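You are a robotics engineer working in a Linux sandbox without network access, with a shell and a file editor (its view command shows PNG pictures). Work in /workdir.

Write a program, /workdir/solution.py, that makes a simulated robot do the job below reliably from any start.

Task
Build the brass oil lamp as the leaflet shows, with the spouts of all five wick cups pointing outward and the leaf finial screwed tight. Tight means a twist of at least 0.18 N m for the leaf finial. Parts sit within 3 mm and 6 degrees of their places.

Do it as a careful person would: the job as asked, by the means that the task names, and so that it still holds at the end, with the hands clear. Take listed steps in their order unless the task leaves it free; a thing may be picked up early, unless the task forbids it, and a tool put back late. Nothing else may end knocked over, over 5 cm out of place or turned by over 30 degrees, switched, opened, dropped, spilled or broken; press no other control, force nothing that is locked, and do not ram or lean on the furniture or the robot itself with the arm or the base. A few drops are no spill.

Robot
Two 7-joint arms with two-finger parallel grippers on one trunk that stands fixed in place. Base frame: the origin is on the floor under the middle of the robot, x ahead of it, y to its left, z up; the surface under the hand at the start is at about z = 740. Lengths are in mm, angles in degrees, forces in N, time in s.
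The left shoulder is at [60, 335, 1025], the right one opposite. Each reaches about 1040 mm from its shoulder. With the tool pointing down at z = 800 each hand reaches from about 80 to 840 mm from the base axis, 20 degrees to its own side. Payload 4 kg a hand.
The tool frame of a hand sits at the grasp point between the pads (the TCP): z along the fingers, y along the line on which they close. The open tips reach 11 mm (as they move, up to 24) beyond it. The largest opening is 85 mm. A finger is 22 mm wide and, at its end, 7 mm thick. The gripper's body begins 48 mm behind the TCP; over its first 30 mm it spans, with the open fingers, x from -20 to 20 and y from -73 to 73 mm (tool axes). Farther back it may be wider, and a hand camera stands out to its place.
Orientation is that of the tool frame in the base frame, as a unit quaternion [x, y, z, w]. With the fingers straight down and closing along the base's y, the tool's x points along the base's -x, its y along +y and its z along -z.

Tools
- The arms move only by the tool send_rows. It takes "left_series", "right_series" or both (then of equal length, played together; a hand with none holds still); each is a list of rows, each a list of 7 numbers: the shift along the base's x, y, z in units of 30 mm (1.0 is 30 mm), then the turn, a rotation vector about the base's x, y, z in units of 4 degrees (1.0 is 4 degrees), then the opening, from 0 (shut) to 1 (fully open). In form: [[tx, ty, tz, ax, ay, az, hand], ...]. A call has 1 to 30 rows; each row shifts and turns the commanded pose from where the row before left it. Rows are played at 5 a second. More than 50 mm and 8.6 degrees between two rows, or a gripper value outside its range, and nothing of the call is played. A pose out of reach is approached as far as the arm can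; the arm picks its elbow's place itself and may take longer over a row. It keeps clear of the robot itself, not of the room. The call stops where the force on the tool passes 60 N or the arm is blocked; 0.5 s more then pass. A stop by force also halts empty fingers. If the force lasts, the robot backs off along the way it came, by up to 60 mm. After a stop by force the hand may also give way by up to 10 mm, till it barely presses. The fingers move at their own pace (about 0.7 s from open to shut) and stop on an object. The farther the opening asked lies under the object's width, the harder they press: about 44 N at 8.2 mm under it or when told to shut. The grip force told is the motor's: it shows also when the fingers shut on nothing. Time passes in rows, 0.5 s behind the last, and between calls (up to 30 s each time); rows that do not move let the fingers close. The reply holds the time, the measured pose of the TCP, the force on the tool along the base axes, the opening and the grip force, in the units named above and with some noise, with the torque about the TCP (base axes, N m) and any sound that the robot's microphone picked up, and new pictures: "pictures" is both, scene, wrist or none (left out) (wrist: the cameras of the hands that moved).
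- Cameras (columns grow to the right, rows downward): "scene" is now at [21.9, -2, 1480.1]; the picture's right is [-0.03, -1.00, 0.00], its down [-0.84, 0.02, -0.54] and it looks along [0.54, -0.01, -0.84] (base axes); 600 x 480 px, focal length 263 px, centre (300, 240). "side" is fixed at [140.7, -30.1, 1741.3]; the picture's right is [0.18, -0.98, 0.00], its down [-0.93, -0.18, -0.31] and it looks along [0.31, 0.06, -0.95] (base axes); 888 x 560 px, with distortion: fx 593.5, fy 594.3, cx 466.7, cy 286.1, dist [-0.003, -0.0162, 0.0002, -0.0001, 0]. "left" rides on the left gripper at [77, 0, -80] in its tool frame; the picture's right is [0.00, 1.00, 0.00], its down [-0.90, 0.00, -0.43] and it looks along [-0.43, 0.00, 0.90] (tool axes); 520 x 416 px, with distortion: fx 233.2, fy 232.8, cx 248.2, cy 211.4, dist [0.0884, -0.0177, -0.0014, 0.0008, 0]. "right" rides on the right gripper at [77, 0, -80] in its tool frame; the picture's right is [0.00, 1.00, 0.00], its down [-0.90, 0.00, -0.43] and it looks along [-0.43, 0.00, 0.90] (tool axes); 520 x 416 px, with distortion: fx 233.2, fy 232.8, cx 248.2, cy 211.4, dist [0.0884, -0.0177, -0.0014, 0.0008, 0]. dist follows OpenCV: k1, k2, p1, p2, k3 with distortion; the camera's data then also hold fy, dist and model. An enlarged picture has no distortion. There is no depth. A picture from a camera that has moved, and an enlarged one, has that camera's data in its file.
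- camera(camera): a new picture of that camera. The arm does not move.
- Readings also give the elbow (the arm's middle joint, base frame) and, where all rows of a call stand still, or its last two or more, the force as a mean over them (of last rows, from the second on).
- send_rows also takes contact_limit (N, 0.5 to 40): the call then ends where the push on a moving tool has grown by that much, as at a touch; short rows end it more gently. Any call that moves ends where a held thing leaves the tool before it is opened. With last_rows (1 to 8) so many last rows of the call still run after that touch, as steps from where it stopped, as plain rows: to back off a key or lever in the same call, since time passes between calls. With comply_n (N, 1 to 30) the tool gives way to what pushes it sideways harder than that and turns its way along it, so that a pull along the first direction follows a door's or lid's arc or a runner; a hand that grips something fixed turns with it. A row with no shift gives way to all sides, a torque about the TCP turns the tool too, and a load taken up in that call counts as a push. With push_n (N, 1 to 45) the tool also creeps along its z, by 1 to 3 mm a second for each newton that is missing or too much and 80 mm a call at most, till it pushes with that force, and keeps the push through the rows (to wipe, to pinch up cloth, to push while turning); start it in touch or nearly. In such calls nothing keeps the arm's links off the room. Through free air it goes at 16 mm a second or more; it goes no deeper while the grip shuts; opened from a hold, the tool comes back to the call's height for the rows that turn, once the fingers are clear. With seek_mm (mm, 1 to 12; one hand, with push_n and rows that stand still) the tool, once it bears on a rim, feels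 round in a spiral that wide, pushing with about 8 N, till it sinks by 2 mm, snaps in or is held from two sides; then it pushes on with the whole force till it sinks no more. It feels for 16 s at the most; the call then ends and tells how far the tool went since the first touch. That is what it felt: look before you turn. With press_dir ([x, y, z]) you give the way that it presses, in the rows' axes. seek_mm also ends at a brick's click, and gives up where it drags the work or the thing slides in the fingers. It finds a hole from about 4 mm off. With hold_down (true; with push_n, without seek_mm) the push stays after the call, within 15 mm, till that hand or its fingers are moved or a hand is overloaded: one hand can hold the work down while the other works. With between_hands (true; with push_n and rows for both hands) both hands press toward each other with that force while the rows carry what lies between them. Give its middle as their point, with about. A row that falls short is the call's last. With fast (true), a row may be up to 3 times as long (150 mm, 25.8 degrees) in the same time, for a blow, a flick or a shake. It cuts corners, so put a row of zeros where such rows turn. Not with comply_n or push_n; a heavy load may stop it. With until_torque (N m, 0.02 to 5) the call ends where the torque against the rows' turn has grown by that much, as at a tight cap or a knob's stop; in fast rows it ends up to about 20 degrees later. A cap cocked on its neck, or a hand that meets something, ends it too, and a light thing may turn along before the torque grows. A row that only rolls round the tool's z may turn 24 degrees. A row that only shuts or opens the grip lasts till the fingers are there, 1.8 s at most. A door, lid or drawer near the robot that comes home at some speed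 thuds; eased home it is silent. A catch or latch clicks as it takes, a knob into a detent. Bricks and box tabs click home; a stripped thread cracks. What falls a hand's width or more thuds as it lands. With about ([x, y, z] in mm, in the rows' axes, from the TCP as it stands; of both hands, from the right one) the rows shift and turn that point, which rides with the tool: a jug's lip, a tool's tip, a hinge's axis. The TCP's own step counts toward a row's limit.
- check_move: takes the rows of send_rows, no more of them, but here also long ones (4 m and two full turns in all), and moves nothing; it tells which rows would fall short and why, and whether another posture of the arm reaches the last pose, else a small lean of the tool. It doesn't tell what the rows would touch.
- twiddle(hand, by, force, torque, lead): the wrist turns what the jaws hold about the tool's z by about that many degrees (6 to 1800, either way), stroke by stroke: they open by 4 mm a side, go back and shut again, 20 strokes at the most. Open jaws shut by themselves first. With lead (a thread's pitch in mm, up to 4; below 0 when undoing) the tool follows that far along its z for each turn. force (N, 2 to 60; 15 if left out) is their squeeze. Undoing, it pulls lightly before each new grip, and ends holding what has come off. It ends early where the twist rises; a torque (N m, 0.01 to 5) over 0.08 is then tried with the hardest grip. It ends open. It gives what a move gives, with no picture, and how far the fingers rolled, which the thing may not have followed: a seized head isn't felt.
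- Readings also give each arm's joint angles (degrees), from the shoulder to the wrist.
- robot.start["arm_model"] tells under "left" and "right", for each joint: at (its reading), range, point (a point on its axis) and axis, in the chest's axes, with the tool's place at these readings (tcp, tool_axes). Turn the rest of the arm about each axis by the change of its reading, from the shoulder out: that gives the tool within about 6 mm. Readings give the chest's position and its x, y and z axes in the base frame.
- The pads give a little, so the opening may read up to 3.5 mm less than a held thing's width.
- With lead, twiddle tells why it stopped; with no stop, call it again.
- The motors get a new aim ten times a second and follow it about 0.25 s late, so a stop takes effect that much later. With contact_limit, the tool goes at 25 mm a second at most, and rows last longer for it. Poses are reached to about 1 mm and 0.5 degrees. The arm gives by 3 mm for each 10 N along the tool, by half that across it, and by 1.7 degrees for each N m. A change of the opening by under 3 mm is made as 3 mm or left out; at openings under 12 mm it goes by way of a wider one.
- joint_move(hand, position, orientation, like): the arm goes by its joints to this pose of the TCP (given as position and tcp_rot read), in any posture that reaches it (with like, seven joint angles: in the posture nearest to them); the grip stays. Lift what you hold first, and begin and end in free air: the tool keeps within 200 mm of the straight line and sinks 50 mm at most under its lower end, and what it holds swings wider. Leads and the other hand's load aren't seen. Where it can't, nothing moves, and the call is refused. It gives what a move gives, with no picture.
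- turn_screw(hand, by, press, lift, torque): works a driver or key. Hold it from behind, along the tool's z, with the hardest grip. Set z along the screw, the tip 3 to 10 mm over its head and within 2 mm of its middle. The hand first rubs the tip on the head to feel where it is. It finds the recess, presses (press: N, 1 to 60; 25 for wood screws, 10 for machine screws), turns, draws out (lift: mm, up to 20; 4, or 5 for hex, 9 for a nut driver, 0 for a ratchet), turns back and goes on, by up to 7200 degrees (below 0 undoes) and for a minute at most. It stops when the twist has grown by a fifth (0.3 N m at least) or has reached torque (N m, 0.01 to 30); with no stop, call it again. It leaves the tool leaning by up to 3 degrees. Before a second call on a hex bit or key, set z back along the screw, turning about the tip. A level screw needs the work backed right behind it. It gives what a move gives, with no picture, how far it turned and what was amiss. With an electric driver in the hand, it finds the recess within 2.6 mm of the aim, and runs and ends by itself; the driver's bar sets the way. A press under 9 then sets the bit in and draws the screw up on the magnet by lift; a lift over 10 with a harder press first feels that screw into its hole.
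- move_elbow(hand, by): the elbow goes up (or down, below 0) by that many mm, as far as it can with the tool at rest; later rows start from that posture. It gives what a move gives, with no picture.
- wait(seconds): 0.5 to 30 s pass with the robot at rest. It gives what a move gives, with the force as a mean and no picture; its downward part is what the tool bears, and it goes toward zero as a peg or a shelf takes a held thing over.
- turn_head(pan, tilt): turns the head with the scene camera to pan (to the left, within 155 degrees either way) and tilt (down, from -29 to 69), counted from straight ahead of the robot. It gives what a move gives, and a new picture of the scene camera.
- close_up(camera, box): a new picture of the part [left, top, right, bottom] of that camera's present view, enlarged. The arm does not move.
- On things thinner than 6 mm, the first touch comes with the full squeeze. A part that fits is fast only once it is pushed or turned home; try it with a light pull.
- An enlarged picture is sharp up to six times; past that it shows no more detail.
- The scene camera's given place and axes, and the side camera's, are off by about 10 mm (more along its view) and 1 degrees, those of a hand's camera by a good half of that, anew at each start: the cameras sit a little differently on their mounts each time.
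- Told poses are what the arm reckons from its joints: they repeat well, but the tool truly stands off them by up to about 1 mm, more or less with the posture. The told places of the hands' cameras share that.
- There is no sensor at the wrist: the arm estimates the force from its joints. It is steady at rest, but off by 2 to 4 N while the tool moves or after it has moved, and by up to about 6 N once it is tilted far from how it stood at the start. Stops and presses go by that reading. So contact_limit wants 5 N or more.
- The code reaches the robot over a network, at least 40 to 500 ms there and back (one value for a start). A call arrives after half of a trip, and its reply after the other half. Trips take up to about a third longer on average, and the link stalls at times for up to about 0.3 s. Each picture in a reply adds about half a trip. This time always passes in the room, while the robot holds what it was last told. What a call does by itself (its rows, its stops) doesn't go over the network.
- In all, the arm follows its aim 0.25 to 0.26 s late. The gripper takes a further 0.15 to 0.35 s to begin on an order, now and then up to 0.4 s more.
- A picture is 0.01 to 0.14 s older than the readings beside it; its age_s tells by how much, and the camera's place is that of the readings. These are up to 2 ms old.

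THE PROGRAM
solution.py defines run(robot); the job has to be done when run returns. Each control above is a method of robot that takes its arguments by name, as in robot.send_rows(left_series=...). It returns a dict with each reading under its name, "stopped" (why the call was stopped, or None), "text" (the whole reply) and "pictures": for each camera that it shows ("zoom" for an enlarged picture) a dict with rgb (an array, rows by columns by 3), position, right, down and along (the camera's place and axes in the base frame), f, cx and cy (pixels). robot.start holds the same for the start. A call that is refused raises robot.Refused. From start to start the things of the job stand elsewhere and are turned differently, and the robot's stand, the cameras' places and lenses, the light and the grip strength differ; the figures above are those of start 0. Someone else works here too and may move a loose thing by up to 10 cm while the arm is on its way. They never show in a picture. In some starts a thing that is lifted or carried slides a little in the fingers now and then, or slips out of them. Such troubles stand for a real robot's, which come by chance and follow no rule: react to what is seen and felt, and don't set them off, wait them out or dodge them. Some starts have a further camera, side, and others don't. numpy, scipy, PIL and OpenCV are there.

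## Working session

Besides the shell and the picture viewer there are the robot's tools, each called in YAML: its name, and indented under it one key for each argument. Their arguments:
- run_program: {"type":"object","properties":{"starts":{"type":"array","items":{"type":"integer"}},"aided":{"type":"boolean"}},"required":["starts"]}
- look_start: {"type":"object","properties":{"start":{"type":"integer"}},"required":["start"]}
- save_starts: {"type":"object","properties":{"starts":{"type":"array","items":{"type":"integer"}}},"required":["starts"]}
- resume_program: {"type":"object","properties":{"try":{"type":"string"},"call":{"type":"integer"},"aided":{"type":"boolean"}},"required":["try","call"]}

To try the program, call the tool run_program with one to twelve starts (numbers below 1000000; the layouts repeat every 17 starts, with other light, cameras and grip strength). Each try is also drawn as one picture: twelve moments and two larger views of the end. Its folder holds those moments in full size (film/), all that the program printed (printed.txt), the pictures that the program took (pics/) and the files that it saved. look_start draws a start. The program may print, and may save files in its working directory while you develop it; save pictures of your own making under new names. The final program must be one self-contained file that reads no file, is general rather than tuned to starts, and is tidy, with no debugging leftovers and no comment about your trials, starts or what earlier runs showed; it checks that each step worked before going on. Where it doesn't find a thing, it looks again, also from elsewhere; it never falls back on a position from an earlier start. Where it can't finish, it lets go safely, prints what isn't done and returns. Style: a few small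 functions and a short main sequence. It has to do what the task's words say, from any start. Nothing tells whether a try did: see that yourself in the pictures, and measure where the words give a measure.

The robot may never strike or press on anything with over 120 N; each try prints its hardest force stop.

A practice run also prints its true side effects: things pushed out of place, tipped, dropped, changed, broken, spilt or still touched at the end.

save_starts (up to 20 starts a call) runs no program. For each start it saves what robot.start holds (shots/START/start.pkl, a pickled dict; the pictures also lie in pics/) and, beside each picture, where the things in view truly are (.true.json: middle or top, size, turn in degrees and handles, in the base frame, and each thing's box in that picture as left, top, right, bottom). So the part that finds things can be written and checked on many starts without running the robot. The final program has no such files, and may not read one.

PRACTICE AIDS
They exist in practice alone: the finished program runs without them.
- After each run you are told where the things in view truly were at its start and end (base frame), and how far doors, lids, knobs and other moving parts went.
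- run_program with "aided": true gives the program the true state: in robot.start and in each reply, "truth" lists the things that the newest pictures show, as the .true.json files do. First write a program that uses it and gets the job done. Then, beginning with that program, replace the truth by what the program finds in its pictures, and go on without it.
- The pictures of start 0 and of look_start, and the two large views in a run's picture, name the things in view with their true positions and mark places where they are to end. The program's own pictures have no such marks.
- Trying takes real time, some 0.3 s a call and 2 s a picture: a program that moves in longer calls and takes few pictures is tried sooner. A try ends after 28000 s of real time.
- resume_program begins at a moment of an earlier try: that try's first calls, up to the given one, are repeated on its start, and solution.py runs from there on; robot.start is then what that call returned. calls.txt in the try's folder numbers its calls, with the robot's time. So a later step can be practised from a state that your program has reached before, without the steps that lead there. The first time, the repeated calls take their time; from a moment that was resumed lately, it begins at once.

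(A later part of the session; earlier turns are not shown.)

View /workdir/pics/m.png

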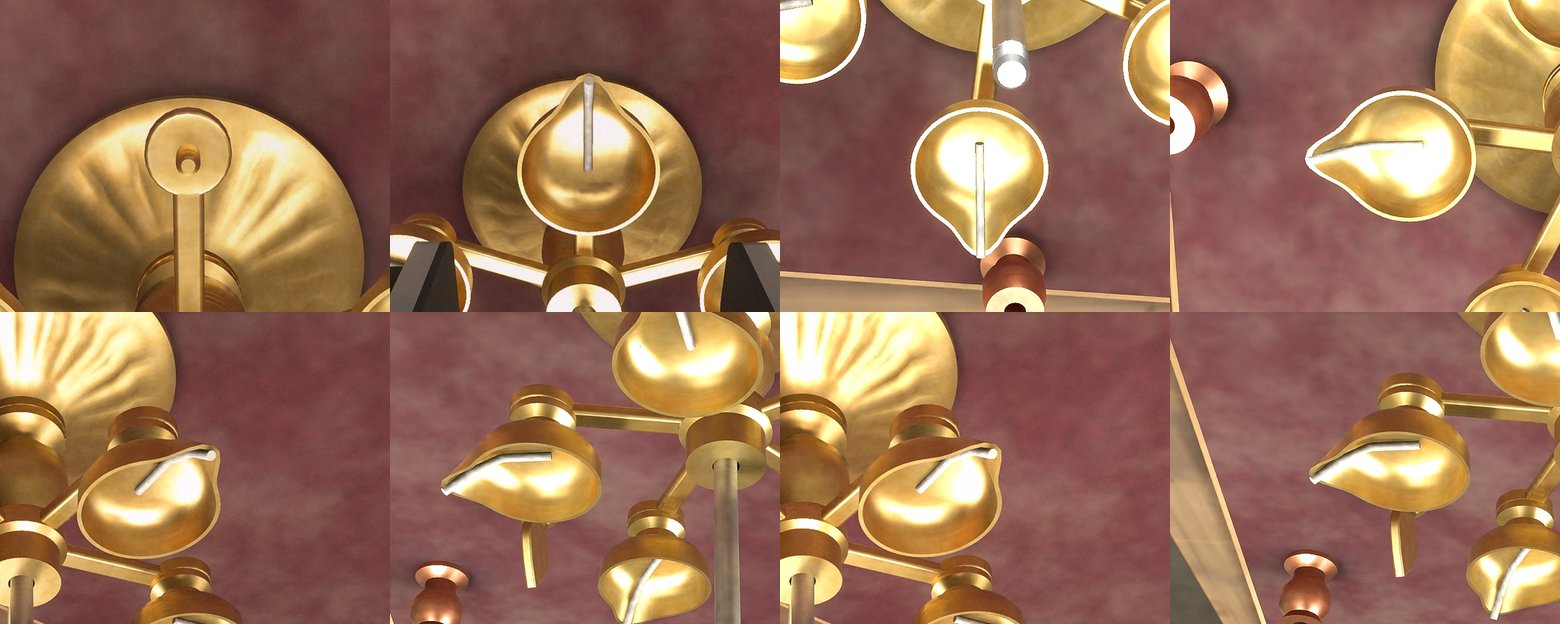

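```bash
cd /workdir; wc -l src/*; ls runs | tail -30
```

```text
  106 src/a_geometry.py
  191 src/b_shapes.py
  187 src/c_vision.py
  239 src/d_arm.py
  211 src/e_bench.py
  208 src/f_plan.py
  336 src/g_build.py
 1478 total
020_start12
021_start12
022_start51
022_start52
022_start53
022_start55
023_start54
023_start55
023_start56
023_start57
023_start58
023_start59
023_start60
023_start65
024_start59
024_start61
024_start62
024_start63
024_start64
024_start65
024_start66
024_start67
025_start68
025_start69
025_start70
025_start71
025_start72
025_start73
025_start74
025_start75
```

```bash
cd /workdir; cat src/a_geometry.py src/b_shapes.py src/c_vision.py
```

```text
"""Builds the brass oil lamp.

Every part is found by laying its model on the edges in the hand cameras' pictures. A part that lies or leans is
first stood up on the felt. Each is measured again in the hand, guided down to its seat, and checked there.
Poses are 4 x 4 matrices; lengths are in mm, angles in degrees.
"""
from contextlib import suppress
from dataclasses import dataclass, replace
from functools import lru_cache
from itertools import product

import cv2
import numpy as np
from numpy.linalg import inv, norm
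from scipy.optimize import least_squares
from scipy.spatial.transform import Rotation

ORIGIN, UP = np.zeros(3), np.array([0.0, 0.0, 1.0])
TABLE, FELT = 740.0, 750.0          # heights of the table top and of the board on it
BOARD = np.array([150.0, 380.0])    # half the board's depth and width
ROD_TOP = 194.0                     # height of the lamp's foot with its rod
TRAVEL = 1035.0                     # height of the TCP at which hand and load clear the lamp
HOVER = 65.0                        # height over a grasp from which the hand has its last look
PITCH = 1.25                        # of the rod's thread
TIGHT = 0.25                        # N m: the twist that the finial needs, and a margin for the reading's error


class Trouble(Exception):
    """A step did not work."""


class Stuck(Exception):
    """A step did not work and cannot be tried again."""


# ---------------------------------------------------------------- geometry

def unit(v):
    return v / np.maximum(norm(v, axis=-1, keepdims=True), 1e-9)


def heading(degrees):
    return np.array([np.cos(np.radians(degrees)), np.sin(np.radians(degrees)), 0.0])


def bearing(v):
    return np.degrees(np.arctan2(v[1], v[0]))


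def wrap(degrees):
    return (degrees + 180) % 360 - 180


def nudge(x):
    """The pose made of the shift x[:3] and the rotation vector x[3:6]."""
    T = np.eye(4)
    T[:3, :3], T[:3, 3] = cv2.Rodrigues(np.radians(np.array(x[3:6], float)))[0], x[:3]
    return T


def pose(position=ORIGIN, yaw=0.0, tilt=0.0, spin=0.0):
    """A pose whose z leans by tilt toward yaw, spun about that z."""
    return nudge([*position, 0, 0, yaw]) @ nudge([0, 0, 0, 0, tilt, 0]) @ nudge([0, 0, 0, 0, 0, spin])


def tool_pose(position, yaw, tilt=0.0):
    """The tool pointing down with its camera toward yaw, and its wrist leaning that way by tilt."""
    return pose(position, yaw, 180 + tilt, 180)


def carry(T, points):
    return np.asarray(points) @ T[:3, :3].T + T[:3, 3]


def offset(T, other):
    """The shift and the rotation vector that lead from one pose to another."""
    return np.r_[other[:3, 3] - T[:3, 3], Rotation.from_matrix(other[:3, :3] @ T[:3, :3].T).as_rotvec(degrees=True)]


def close_to(T, other, distance, angle):
    move = offset(T, other)
    return norm(move[:3]) < distance and norm(move[3:]) < angle


def shifted(T, by):
    return pose(by) @ T


def lean(T):
    return np.degrees(np.arccos(np.clip(T[2, 2], -1, 1)))


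def apart(a, b):
    """The level distance between two points."""
    return norm((np.asarray(a) - b)[..., :2], axis=-1)


def corners_of(boxes):
    return np.where(list(product((False, True), repeat=3)), boxes[:, 1:], boxes[:, :1]).reshape(-1, 3)


def pierces(points, ways, boxes):
    """Whether the ray from each point along its way meets one of the boxes, given as (lowest, highest corner)."""
    ways = np.where(abs(ways) < 1e-9, 1e-9, ways).reshape(-1, 3).T[:, None]
    low, high = (boxes.transpose(1, 2, 0).copy()[..., None] - points.T.copy()[:, None]) / ways
    return (np.maximum(np.minimum(low, high).max(0), 0) <= np.maximum(low, high).min(0)).any(0)
# ---------------------------------------------------------------- the parts

class Shape:
    """A solid of turned bodies and flat plates; z runs up its axis from the middle of its base."""

    def __init__(self, bodies, plates=(), spout=False, step=1.2):
        self.step, self.spout = step, spout
        self.wick = np.vstack([self._spaced(a, b) for a, b in zip(WICK, WICK[1:])]) if spout else None
        bodies = [(np.array(profile, float), centre) for profile, centre in bodies]
        self.rims = np.vstack([r for body in bodies for r in self._circles(*body)]
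                              + [r for plate in plates for r in self._plate(*plate)])
        self.flanks = np.vstack([f for body in bodies for f in self._flanks(*body)])
        if spout:
            self.rims = np.vstack([self.rims] + [[r, 0, z, dr, 0, dz, 0.5 * dz, 0.8, -0.4, 0.5 * dz, -0.8, -0.4, 0]
                                                 for r, z, dr, dz in self.flanks[self.flanks[:, 1] > 16, :4]])
        points, ahead = self._flare(self.rims[:, :3]), self._flare(self.rims[:, :3] + 0.1 * self.rims[:, 3:6])
        self.rims[:, :3], self.rims[:, 3:6] = points, unit(ahead - points)
        self.radius, self.height = apart(points, ORIGIN).max(), points[:, 2].max()
        self.middle = UP * (self.height + points[:, 2].min()) / 2
        self.cloud = np.vstack([points[::3]] + [f[4:] + f[1] * UP + f[0] * heading(a)
                                                for f in self.flanks[::4] for a in range(0, 360, 30)])
        across = np.arange(-self.radius - 2, self.radius + 2, 0.5) + 0.25
        self.solid = np.zeros((len(across), len(across), int(2 * self.height) + 8), bool)
        for profile, centre in bodies:
            section = np.zeros((2 * len(across), self.solid.shape[2]), np.uint8)
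            cv2.fillPoly(section, [np.int32(profile[:, ::-1] * 16 + [28, -4])], 1, shift=3)
            self.solid |= (section > 0)[np.int32(2 * np.hypot(across[:, None] - centre[0], across - centre[1]))]

    def _spaced(self, a, b):
        n = max(1, round(norm(b - a) / self.step))
        return a + (b - a) * (np.arange(n)[:, None] + 0.5) / n

    def _circles(self, profile, centre):
        """Rows of point, direction, the normals of the two faces that meet there, and whether they make a crease."""
        normals = unit(np.roll(profile, -1, 0) - profile)[:, ::-1] * [1, -1]
        for (r, z), before, after in zip(profile, np.roll(normals, 1, 0), normals):
            out = heading_rows(np.linspace(0, 2 * np.pi, int(2 * np.pi * r / self.step), endpoint=False))
            yield np.c_[centre + r * out + z * UP, np.cross(UP, out), before[0] * out + before[1] * UP,
                        after[0] * out + after[1] * UP, np.full(len(out), before @ after < 0.76)]

    def _plate(self, corners, half, place):
        corners, R = np.c_[corners, np.zeros(len(corners))], place[:3, :3]
        for (a, b), face in product(zip(corners, np.roll(corners, -1, 0)), (UP, -UP)):
            points, along = carry(place, self._spaced(a, b) + half * face), unit(b - a)
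            yield np.c_[points, np.tile([*R @ along, *R @ face, *R @ np.cross(along, UP), 1], (len(points), 1))]
        for a, b, c in zip(np.roll(corners, 1, 0), corners, np.roll(corners, -1, 0)):
            points = carry(place, self._spaced(b - half * UP, b + half * UP))
            sides = np.cross(unit(np.diff([a, b, c], axis=0)), UP)
            yield np.c_[points, np.tile([*R @ UP, *R @ sides[0], *R @ sides[1], 0], (len(points), 1))]

    def _flanks(self, profile, centre):
        """Rows of radius, height, slope and centre along a body's outer faces."""
        for a, b in zip(profile, np.roll(profile, -1, 0)):
            if b[1] > a[1]:
                places = self._spaced(a, b)
                yield np.c_[places, np.tile([*unit(b - a), *centre], (len(places), 1))]

    def _flare(self, points):
        """Draws a cup's wall out into its spout, along x."""
        grow = 9 * np.exp(-(bearing(points.T) / 17) ** 2) * np.interp(points[:, 2], [15, 28], [0, 1]) ** 1.7
        return points + self.spout * grow[:, None] * unit(points * [1, 1, 0])

    def outline(self, eye):
        """The edge points that show from eye, and the edges' directions there."""
        point, along, before, after = np.split(self.rims[:, :12], 4, axis=1)
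        facing = [((eye - point) * n).sum(1) > 0 for n in (before, after)]
        keep = (facing[0] != facing[1]) | (facing[0] & (self.rims[:, 12] > 0))
        found = [(point[keep], along[keep], unit(before + after)[keep])]
        r, z, dr, dz, centre = np.split(self.flanks, [1, 2, 3, 4], axis=1)
        cosine = (r - dr / dz * (z - eye[2]))[:, 0] / (apart(eye, centre) + 1e-9)
        for side in (1, -1):
            out = heading_rows(np.radians(bearing((eye - centre).T)) + side * np.arccos(np.clip(cosine, -1, 1)))
            rows = self._flare(r * out + z * UP) + centre, dr * out + dz * UP, dz * out - dr * UP
            found.append([row[np.abs(cosine) < 1] for row in rows])
            if self.spout:
                course, toward = unit(np.gradient(self.wick, axis=0)), unit(eye - self.wick)
                found.append((self.wick + side * 1.4 * unit(np.cross(course, toward)), course, toward))
        point, along, outward = map(np.vstack, zip(*found))
        steps = np.geomspace(0.6, 2 * self.radius + self.height, 36)[:, None, None]
        rays = point + 0.9 * outward + steps * unit(eye - point)
        cells = np.clip(np.int32(2 * (rays + [self.radius, self.radius, 0] + 2)), 0, np.array(self.solid.shape) - 1)
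        free = ~self.solid[cells[..., 0], cells[..., 1], cells[..., 2]].any(0)
        return point[free], along[free]


def heading_rows(radians):
    return np.c_[np.cos(radians), np.sin(radians), np.zeros(len(radians))]


# Profiles as (radius, height), anticlockwise.
BORE = [(4.5, 1.2), (5.7, 0)]
ROD_END = [(4, 192.5), (2.8, 194), (0, 194)]
PROFILE = dict(
    foot=[(0, 0), (60, 0), (60, 5), (41, 15.3), (17, 26), (17, 30), (4, 30)] + ROD_END,
    tall=BORE + [(17, 0), (17, 4), (9.5, 8), (17.5, 19), (17.5, 29), (9.5, 43), (15, 47), (15, 50), (4.5, 50)],
    short=BORE + [(14.5, 0), (14.5, 3), (8.5, 7), (8.5, 12), (13.5, 20), (13.5, 29), (8.8, 35), (12, 40), (4.5, 40)],
    bead=BORE + [(10.5, 0), (13.4, 4), (13.4, 12), (10.5, 16), (4.5, 16)],
    saucer=BORE + [(28, 0), (35.6, 3.8), (42, 12.9), (40.7, 13.6), (34.6, 5), (27.5, 1.4), (12, 1.4), (12, 26),
                   (4.5, 26)],
    cup=[(0, 10), (3.4, 10), (3.4, 1), (4.5, 0), (11, 0), (11, 3), (8, 6), (8, 11), (18, 16), (20.5, 20), (21, 28),
         (19.7, 28), (19.2, 20), (17, 17), (8, 13), (0, 13)],
    finial=[(0, 12), (4, 12), (4, 1.2), (5.3, 0), (13, 0), (13, 9), (9, 15), (4.8, 19.3), (0, 21.5)],
    hub=BORE + [(16, 0), (16, 6), (13.5, 8.2), (13.5, 20), (4.5, 20)],
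    seat=[(0, 0), (10.8, 0), (10.8, 4.7), (2.9, 4.7), (2.9, 13.7), (1.6, 15), (0, 15)])
WICK = np.array([(-4, 0, 16), (10, 0, 16.3), (20, 0, 21.2), (27.5, 0, 29)])
LEAF = [(4.6, 19), (13.4, 25.6), (15, 34), (9, 45.5), (0, 56), (-9, 45.5), (-15, 34), (-13.4, 25.6), (-4.6, 19)]
ARM = [(16, -3.7), (52, -3.7), (52, 3.7), (16, 3.7)]
PEGS = [pose(62 * heading(a), a) for a in range(0, 360, 72)]


def model(name):
    if name == "bracket":
        return Shape([(PROFILE["hub"], ORIGIN)] + [(PROFILE["seat"], peg[:3, 3]) for peg in PEGS],
                     [(ARM, 1.9, pose(2.5 * UP, a)) for a in range(0, 360, 72)], step=1.8)
    if name == "finial":
        return Shape([(PROFILE[name], ORIGIN)], [(LEAF, 2.1, nudge([0, 0, 0, 90, 0, 0]))])
    if name == "tip":
        return Shape([([(0, 170), (3.9, 170), (3.9, 183.5), (4, 183.5)] + ROD_END, ORIGIN)], step=0.6)
    return Shape([(PROFILE[name], ORIGIN)], spout=name == "cup", step={"foot": 2.5, "saucer": 1.8}.get(name, 1.2))


ORDER = "tall", "bracket", "cup", "short", "saucer", "bead", "finial"      # as the leaflet has it
SHAPE = {name: model(name) for name in ("foot", "tip", "seat") + ORDER}


@dataclass
class Hold:
    frames: list        # in the part's frame; the fingers close along y, on a band that runs along z
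    width: float
    band: float
    cost: float


@dataclass
class Kind:
    title: str
    count: int
    seat: float         # height of its base on the lamp, over the foot's base
    holds: list
    rests: dict         # the leans in which it comes to rest: the spins that look different in each


def across(sides, width, low, high, cost=0, x=0):
    return Hold([pose([x, 0, (low + high) / 2], side) for side in sides], width, high - low, cost)


def lengthwise(height, band):
    return Hold([pose(height / 2 * UP, side) @ nudge([0, 0, 0, 90, 0, 0]) for side in (0, 180)], height, band, 5)


ROUND = range(0, 360, 15)
UNROUND = "bracket", "cup", "finial"
CUP_HOLDS = [across([a, -a, 180 + a, 180 - a], 42, 25, 28, a / 20) for a in (1, 10, 20, 30, 40)] + [
    across(ROUND, 22, 0, 3, 4), across([90, 270], 51, 25, 28, 12, x=4.5)]
KINDS = dict(
    foot=Kind("lamp foot", 0, 0, [across(ROUND, 8, 176, 192)], {0: [0]}),
    tall=Kind("tall baluster", 1, 30, [across(ROUND, 35, 19, 29), lengthwise(50, 16)], {0: [0], 90: [0], 180: [0]}),
    bracket=Kind("five-armed bracket", 1, 80, [across(ROUND, 27, 10, 20)], {0: range(0, 72, 4)}),
    cup=Kind("wick cup", 5, 85, CUP_HOLDS,
             {0: range(0, 360, 20), 65: range(15, 360, 30), 180: range(0, 360, 30)}),
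    short=Kind("short baluster", 1, 100, [across(ROUND, 27, 20, 29), lengthwise(40, 14)], {0: [0], 92: [0], 180: [0]}),
    saucer=Kind("drip saucer", 1, 140, [across(ROUND, 24, 12, 26)], {0: [0], 18: [0]}),
    bead=Kind("fluted bead", 1, 166, [across(ROUND, 27, 4, 12)], {0: [0], 35: [0], 90: [0], 145: [0], 180: [0]}),
    finial=Kind("leaf finial", 1, 182, [across([0, 180], 5, 30, 44), across(ROUND, 26, 1, 9), lengthwise(56, 2)],
                {0: range(0, 180, 15), 92: [90], 102: [76, 104]}))


@dataclass(eq=False)
class Part:
    kind: str
    T: np.ndarray
    score: float = 0.0
    fitted: bool = False
    laid: bool = False      # it has been laid on its side in order to be stood up

    @property
    def middle(self):
        return carry(self.T, SHAPE[self.kind].middle)

    @property
    def cloud(self):
        return carry(self.T, SHAPE[self.kind].cloud)

    @property
    def spin_matters(self):
        return self.kind in UNROUND and (self.kind != "finial" or lean(self.T) < 45)

    def deviation(self, T):
        """How another pose differs from this one: by the shift of its middle, the lean of its axis, and its spin."""
        relative = inv(self.T) @ T
        return norm(carry(T, SHAPE[self.kind].middle) - self.middle), lean(relative), bearing(relative[:3, 0])
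# ---------------------------------------------------------------- seeing

def crossing(tensor, normal):
    """How much more the colour changes along normal than at right angles to it."""
    (xx, xy, yy), (nx, ny) = np.moveaxis(tensor, -1, 0), np.moveaxis(normal, -1, 0)
    along = np.maximum(xx * nx * nx + 2 * xy * nx * ny + yy * ny * ny, 0)
    return np.maximum(np.sqrt(along) - np.sqrt(np.maximum(xx + yy - along, 0)), 0)


class View:
    """An enlarged picture, its camera's pose and the colour edges in it."""

    def __init__(self, picture, mount=np.eye(4)):
        self.told = np.eye(4)
        self.told[:3] = np.array([picture[key] for key in ("right", "down", "along", "position")]).T
        self.camera = self.told @ mount
        self.f, self.centre = picture["f"], np.array([picture["cx"], picture["cy"]]) - 0.5
        self.rgb = cv2.GaussianBlur(np.float32(picture["rgb"]), (0, 0), 1.0)
        self.size = np.array(self.rgb.shape[1::-1])
        gx, gy = (cv2.Sobel(self.rgb, -1, *order, scale=1 / 8) for order in ((1, 0), (0, 1)))
        self.tensor = np.dstack([(gx * gx).sum(2), (gx * gy).sum(2), (gy * gy).sum(2)])
        self.maps = None
        self.fingers = None             # the tool's pose and its fingers' boxes, which hide what lies behind them

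    def pixels(self, points, T=np.eye(4)):
        q = carry(inv(self.camera) @ T, points)
        return self.f * q[..., :2] / q[..., 2:] + self.centre

    def on_plane(self, pixel, point, normal=UP):
        """Where a pixel's ray meets a plane."""
        ray, eye = self.camera[:3, :3] @ [*(pixel - self.centre), self.f], self.camera[:3, 3]
        return eye + ray * ((point - eye) @ normal) / (ray @ normal)

    def scale(self, point):
        """Pixels per millimetre at a point."""
        return self.f / carry(inv(self.camera), point)[2]

    def colours(self, points):
        at = np.float32(self.pixels(points))
        at[carry(inv(self.camera), points)[..., 2] < 1] = -9
        return cv2.remap(self.rgb, at, None, cv2.INTER_LINEAR)

    def edges(self, shape, T):
        """A model's edge points in this picture: in the part's frame, as pixels, and their normals."""
        points, along = shape.outline(carry(inv(T), self.camera[:3, 3]))
        at = self.pixels(points, T)
        normals = unit(self.pixels(points + 0.2 * along, T) - at)[:, ::-1] * [1, -1]
        cells = np.floor(at / (0.6 * shape.step * self.scale(carry(T, shape.middle))))
        keep = np.unique(cells @ [1, 1e4], return_index=True)[1]
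        keep = keep[((at[keep] > 3) & (at[keep] < self.size - 4)).all(1)]
        if self.fingers is not None:
            tool, eye = inv(self.fingers[0]), self.camera[:3, 3]
            seen = carry(tool @ T, points[keep])
            keep = keep[~pierces(seen, carry(tool, eye) - seen, self.fingers[1])]
        return points[keep], at[keep], normals[keep]

    def match(self, at, normals, spread):
        """For each edge point of a model, the shift along its normal to the likeliest edge, and how well that fits."""
        if not len(at):
            return np.zeros(0), np.zeros(0)
        offsets = np.arange(-int(2.5 * spread) - 3, int(2.5 * spread) + 4)
        grid = np.float32(at[:, None] + offsets[:, None] * normals[:, None])
        strength = crossing(cv2.remap(self.tensor, grid, None, cv2.INTER_LINEAR), normals[:, None])
        before, here, after = strength[:, :-2], strength[:, 1:-1], strength[:, 2:]
        peak = (here > before) & (here >= after)
        shift = offsets[1:-1] + peak * 0.5 * (before - after) / np.minimum(before - 2 * here + after, -1e-6)
        fit = peak * here ** 2 / (here ** 2 + 4.0 ** 2) * np.exp(-0.5 * (shift / spread) ** 2)
        return (fit ** 3 * shift).sum(1) / ((fit ** 3).sum(1) + 1e-12), fit.max(1)

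    def edge_maps(self, scale):
        """At half size, for twelve directions, how surely a sharp edge of that direction is near."""
        if self.maps is None:
            maps = []
            for angle in range(0, 180, 15):
                strength = crossing(self.tensor, np.float32(heading(angle)[:2]))
                sharp = np.maximum(strength - cv2.GaussianBlur(strength, (0, 0), 3.0), 0)
                near = cv2.dilate(sharp ** 2 / (sharp ** 2 + 2.0 ** 2), np.ones((3, 3)))
                maps.append(cv2.GaussianBlur(near, (0, 0), max(0.5 * scale, 1.0))[::2, ::2])
            self.maps = np.array(maps)
        return self.maps

    def slide(self, shape, T, reach, normal=UP):
        """Shifts a model in a plane, by up to reach, to where it meets the most edges; gives a score and the pose."""
        points, at, normals = self.edges(shape, T)
        if len(at) < 15:
            return 0.0, T
        middle = carry(T, points.mean(0))
        maps, thin = self.edge_maps(self.scale(middle)), 1 + len(at) // 130
        _, height, width = maps.shape
        steps = np.arange(-int(reach * self.scale(middle) / 2), int(reach * self.scale(middle) / 2) + 1)
        column, row = np.int32(at[::thin].T / 2 + 0.5)[..., None] + steps
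        layer = np.int32(np.round(bearing(normals[::thin].T) / 15)) % 12
        lines = (layer[:, None] * height + row.clip(0, height - 1)) * width
        support = maps.ravel()[lines[:, :, None] + column.clip(0, width - 1)[:, None]].mean(0)
        down, right = np.unravel_index(support.argmax(), support.shape)
        place = self.on_plane(self.pixels(middle) + 2 * steps[[right, down]], middle, normal)
        return support.max() * (len(at) * shape.step / 300) ** 0.25, shifted(T, place - middle)


def balanced_mean(fit, normals):
    """The mean fit of some edge points, in which edges of all directions count alike."""
    sector = np.int32(bearing(normals.T) // 45) % 4
    return np.mean(np.bincount(sector, fit, 4) / np.maximum(np.bincount(sector, minlength=4), 4))


def align(scene, slack, spreads=(1.3, 0.9, 0.6, 0.4, 0.3)):
    """Finds the x, each within about its slack, that lays scene(x), a list of (view, shape, pose), on the edges.

    Gives x, and for each entry of the scene a score from 0 to 1.
    """
    slack, x = np.array(slack, float), np.zeros(len(slack))
    for spread in np.repeat(spreads, 2):
        found, fits = [], []
        for view, shape, T in scene(x):
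            points, at, normals = view.edges(shape, T)
            scale = view.scale(carry(T, shape.middle))
            shift, fit = view.match(at, normals, max(spread * scale, 1.2))
            found.append((points, at + shift[:, None] * normals, normals / scale))
            fits.append(fit)

        def misfit(x):
            return np.concatenate([((view.pixels(points, T) - target) * normals).sum(1)
                                   for (view, _, T), (points, target, normals) in zip(scene(x), found)])

        error = misfit(x)
        slopes = np.array([misfit(x + 0.01 * d) - error for d in np.eye(len(x))]) / 0.01
        weighted = slopes * np.concatenate(fits) / spread ** 2
        x -= 1.3 * np.linalg.solve(weighted @ slopes.T + np.diag(slack ** -2), weighted @ error + x / slack ** 2)
    return x, [balanced_mean(fit, normals) for fit, (_, _, normals) in zip(fits, found)]


def refine(view, kind, T, slack):
    """Fits a part's pose to a picture; slack counts along and about the base's axes."""
    shape, pivot = SHAPE[kind], pose(carry(T, SHAPE[kind].middle))
    seen = inv(pivot) @ T
    x, (score,) = align(lambda x: [(view, shape, pivot @ nudge(x) @ seen)], slack)
    return Part(kind, pivot @ nudge(x) @ seen, score)


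def search(view, kind, poses, reach, slack, normal=UP):
    """The best fit that starts from one of some poses, each shifted in a plane by up to reach."""
    slid = sorted((view.slide(SHAPE[kind], T, reach, normal) for T in poses), key=lambda trial: -trial[0])
    return max((refine(view, kind, T, slack) for _, T in slid[:4]), key=lambda part: part.score)


def resting_poses(kind, place, floor, propped=False):
    """The ways in which a part may lie with its middle over a place: on a flat floor, or also propped on something."""
    shape = SHAPE[kind]
    leans = dict.fromkeys(range(18, 163, 18), range(0, 360, 50) if kind in UNROUND else [0]) if propped else {}
    for tilt, spins in {**leans, **KINDS[kind].rests}.items():
        for yaw, spin in product(range(0, 360, 15 if 60 < tilt < 120 else 30) if tilt % 180 else [0], spins):
            T = pose([*place[:2], 0], yaw, tilt, spin) @ pose(-shape.middle)
            yield shifted(T, UP * (floor - carry(T, shape.cloud)[:, 2].min()))


def recognise(view, place, floor, kinds=ORDER, propped=False):
    """The part near a place that explains the picture best."""
    trials = []
    for kind in kinds:
        poses = resting_poses(kind, place, floor, propped)
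        tried = [view.slide(SHAPE[kind], T, max(20, SHAPE[kind].radius / 2)) for T in poses]
        trials += [(score, kind, T) for score, T in sorted(tried, key=lambda t: -t[0])[:4]]
    trials.sort(key=lambda t: -t[0])
    parts = [refine(view, kind, T, (3, 3, 3, 6, 6, 10)) for _, kind, T in trials[:8]]
    return max(parts, key=lambda p: evidence(view, p))


def levelled(part):
    """A leaning part whose spin is of no account, spun so that it can be grasped with the fingers level."""
    if part.spin_matters or lean(part.T) < 5:
        return part
    return replace(part, T=pose(part.T[:3, 3], bearing(part.T[:3, 2]), lean(part.T), 90))


def evidence(view, part):
    """A part's score, weighted a little by how much of the picture it explains."""
    return part.score * (len(view.edges(SHAPE[part.kind], part.T)[0]) * SHAPE[part.kind].step / 300) ** 0.25


def busy_spots(view):
    """Places on the table where edges of all directions meet, the strongest first."""
    scale = view.scale(view.on_plane(view.size / 2, FELT * UP))
    power = view.tensor[..., :1] + view.tensor[..., 2:]
    xx, xy, yy = cv2.split(cv2.GaussianBlur(view.tensor / (power + 10.0 ** 2), (0, 0), 9 * scale))
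    busy = (xx + yy) / 2 - np.hypot((xx - yy) / 2, xy)
    peaks = np.argwhere((busy == cv2.dilate(busy, np.ones((int(18 * scale),) * 2))) & (busy > 0.1))
    return [view.on_plane(p[::-1], (FELT + 12) * UP) for p in sorted(peaks, key=lambda p: -busy[tuple(p)])]
```

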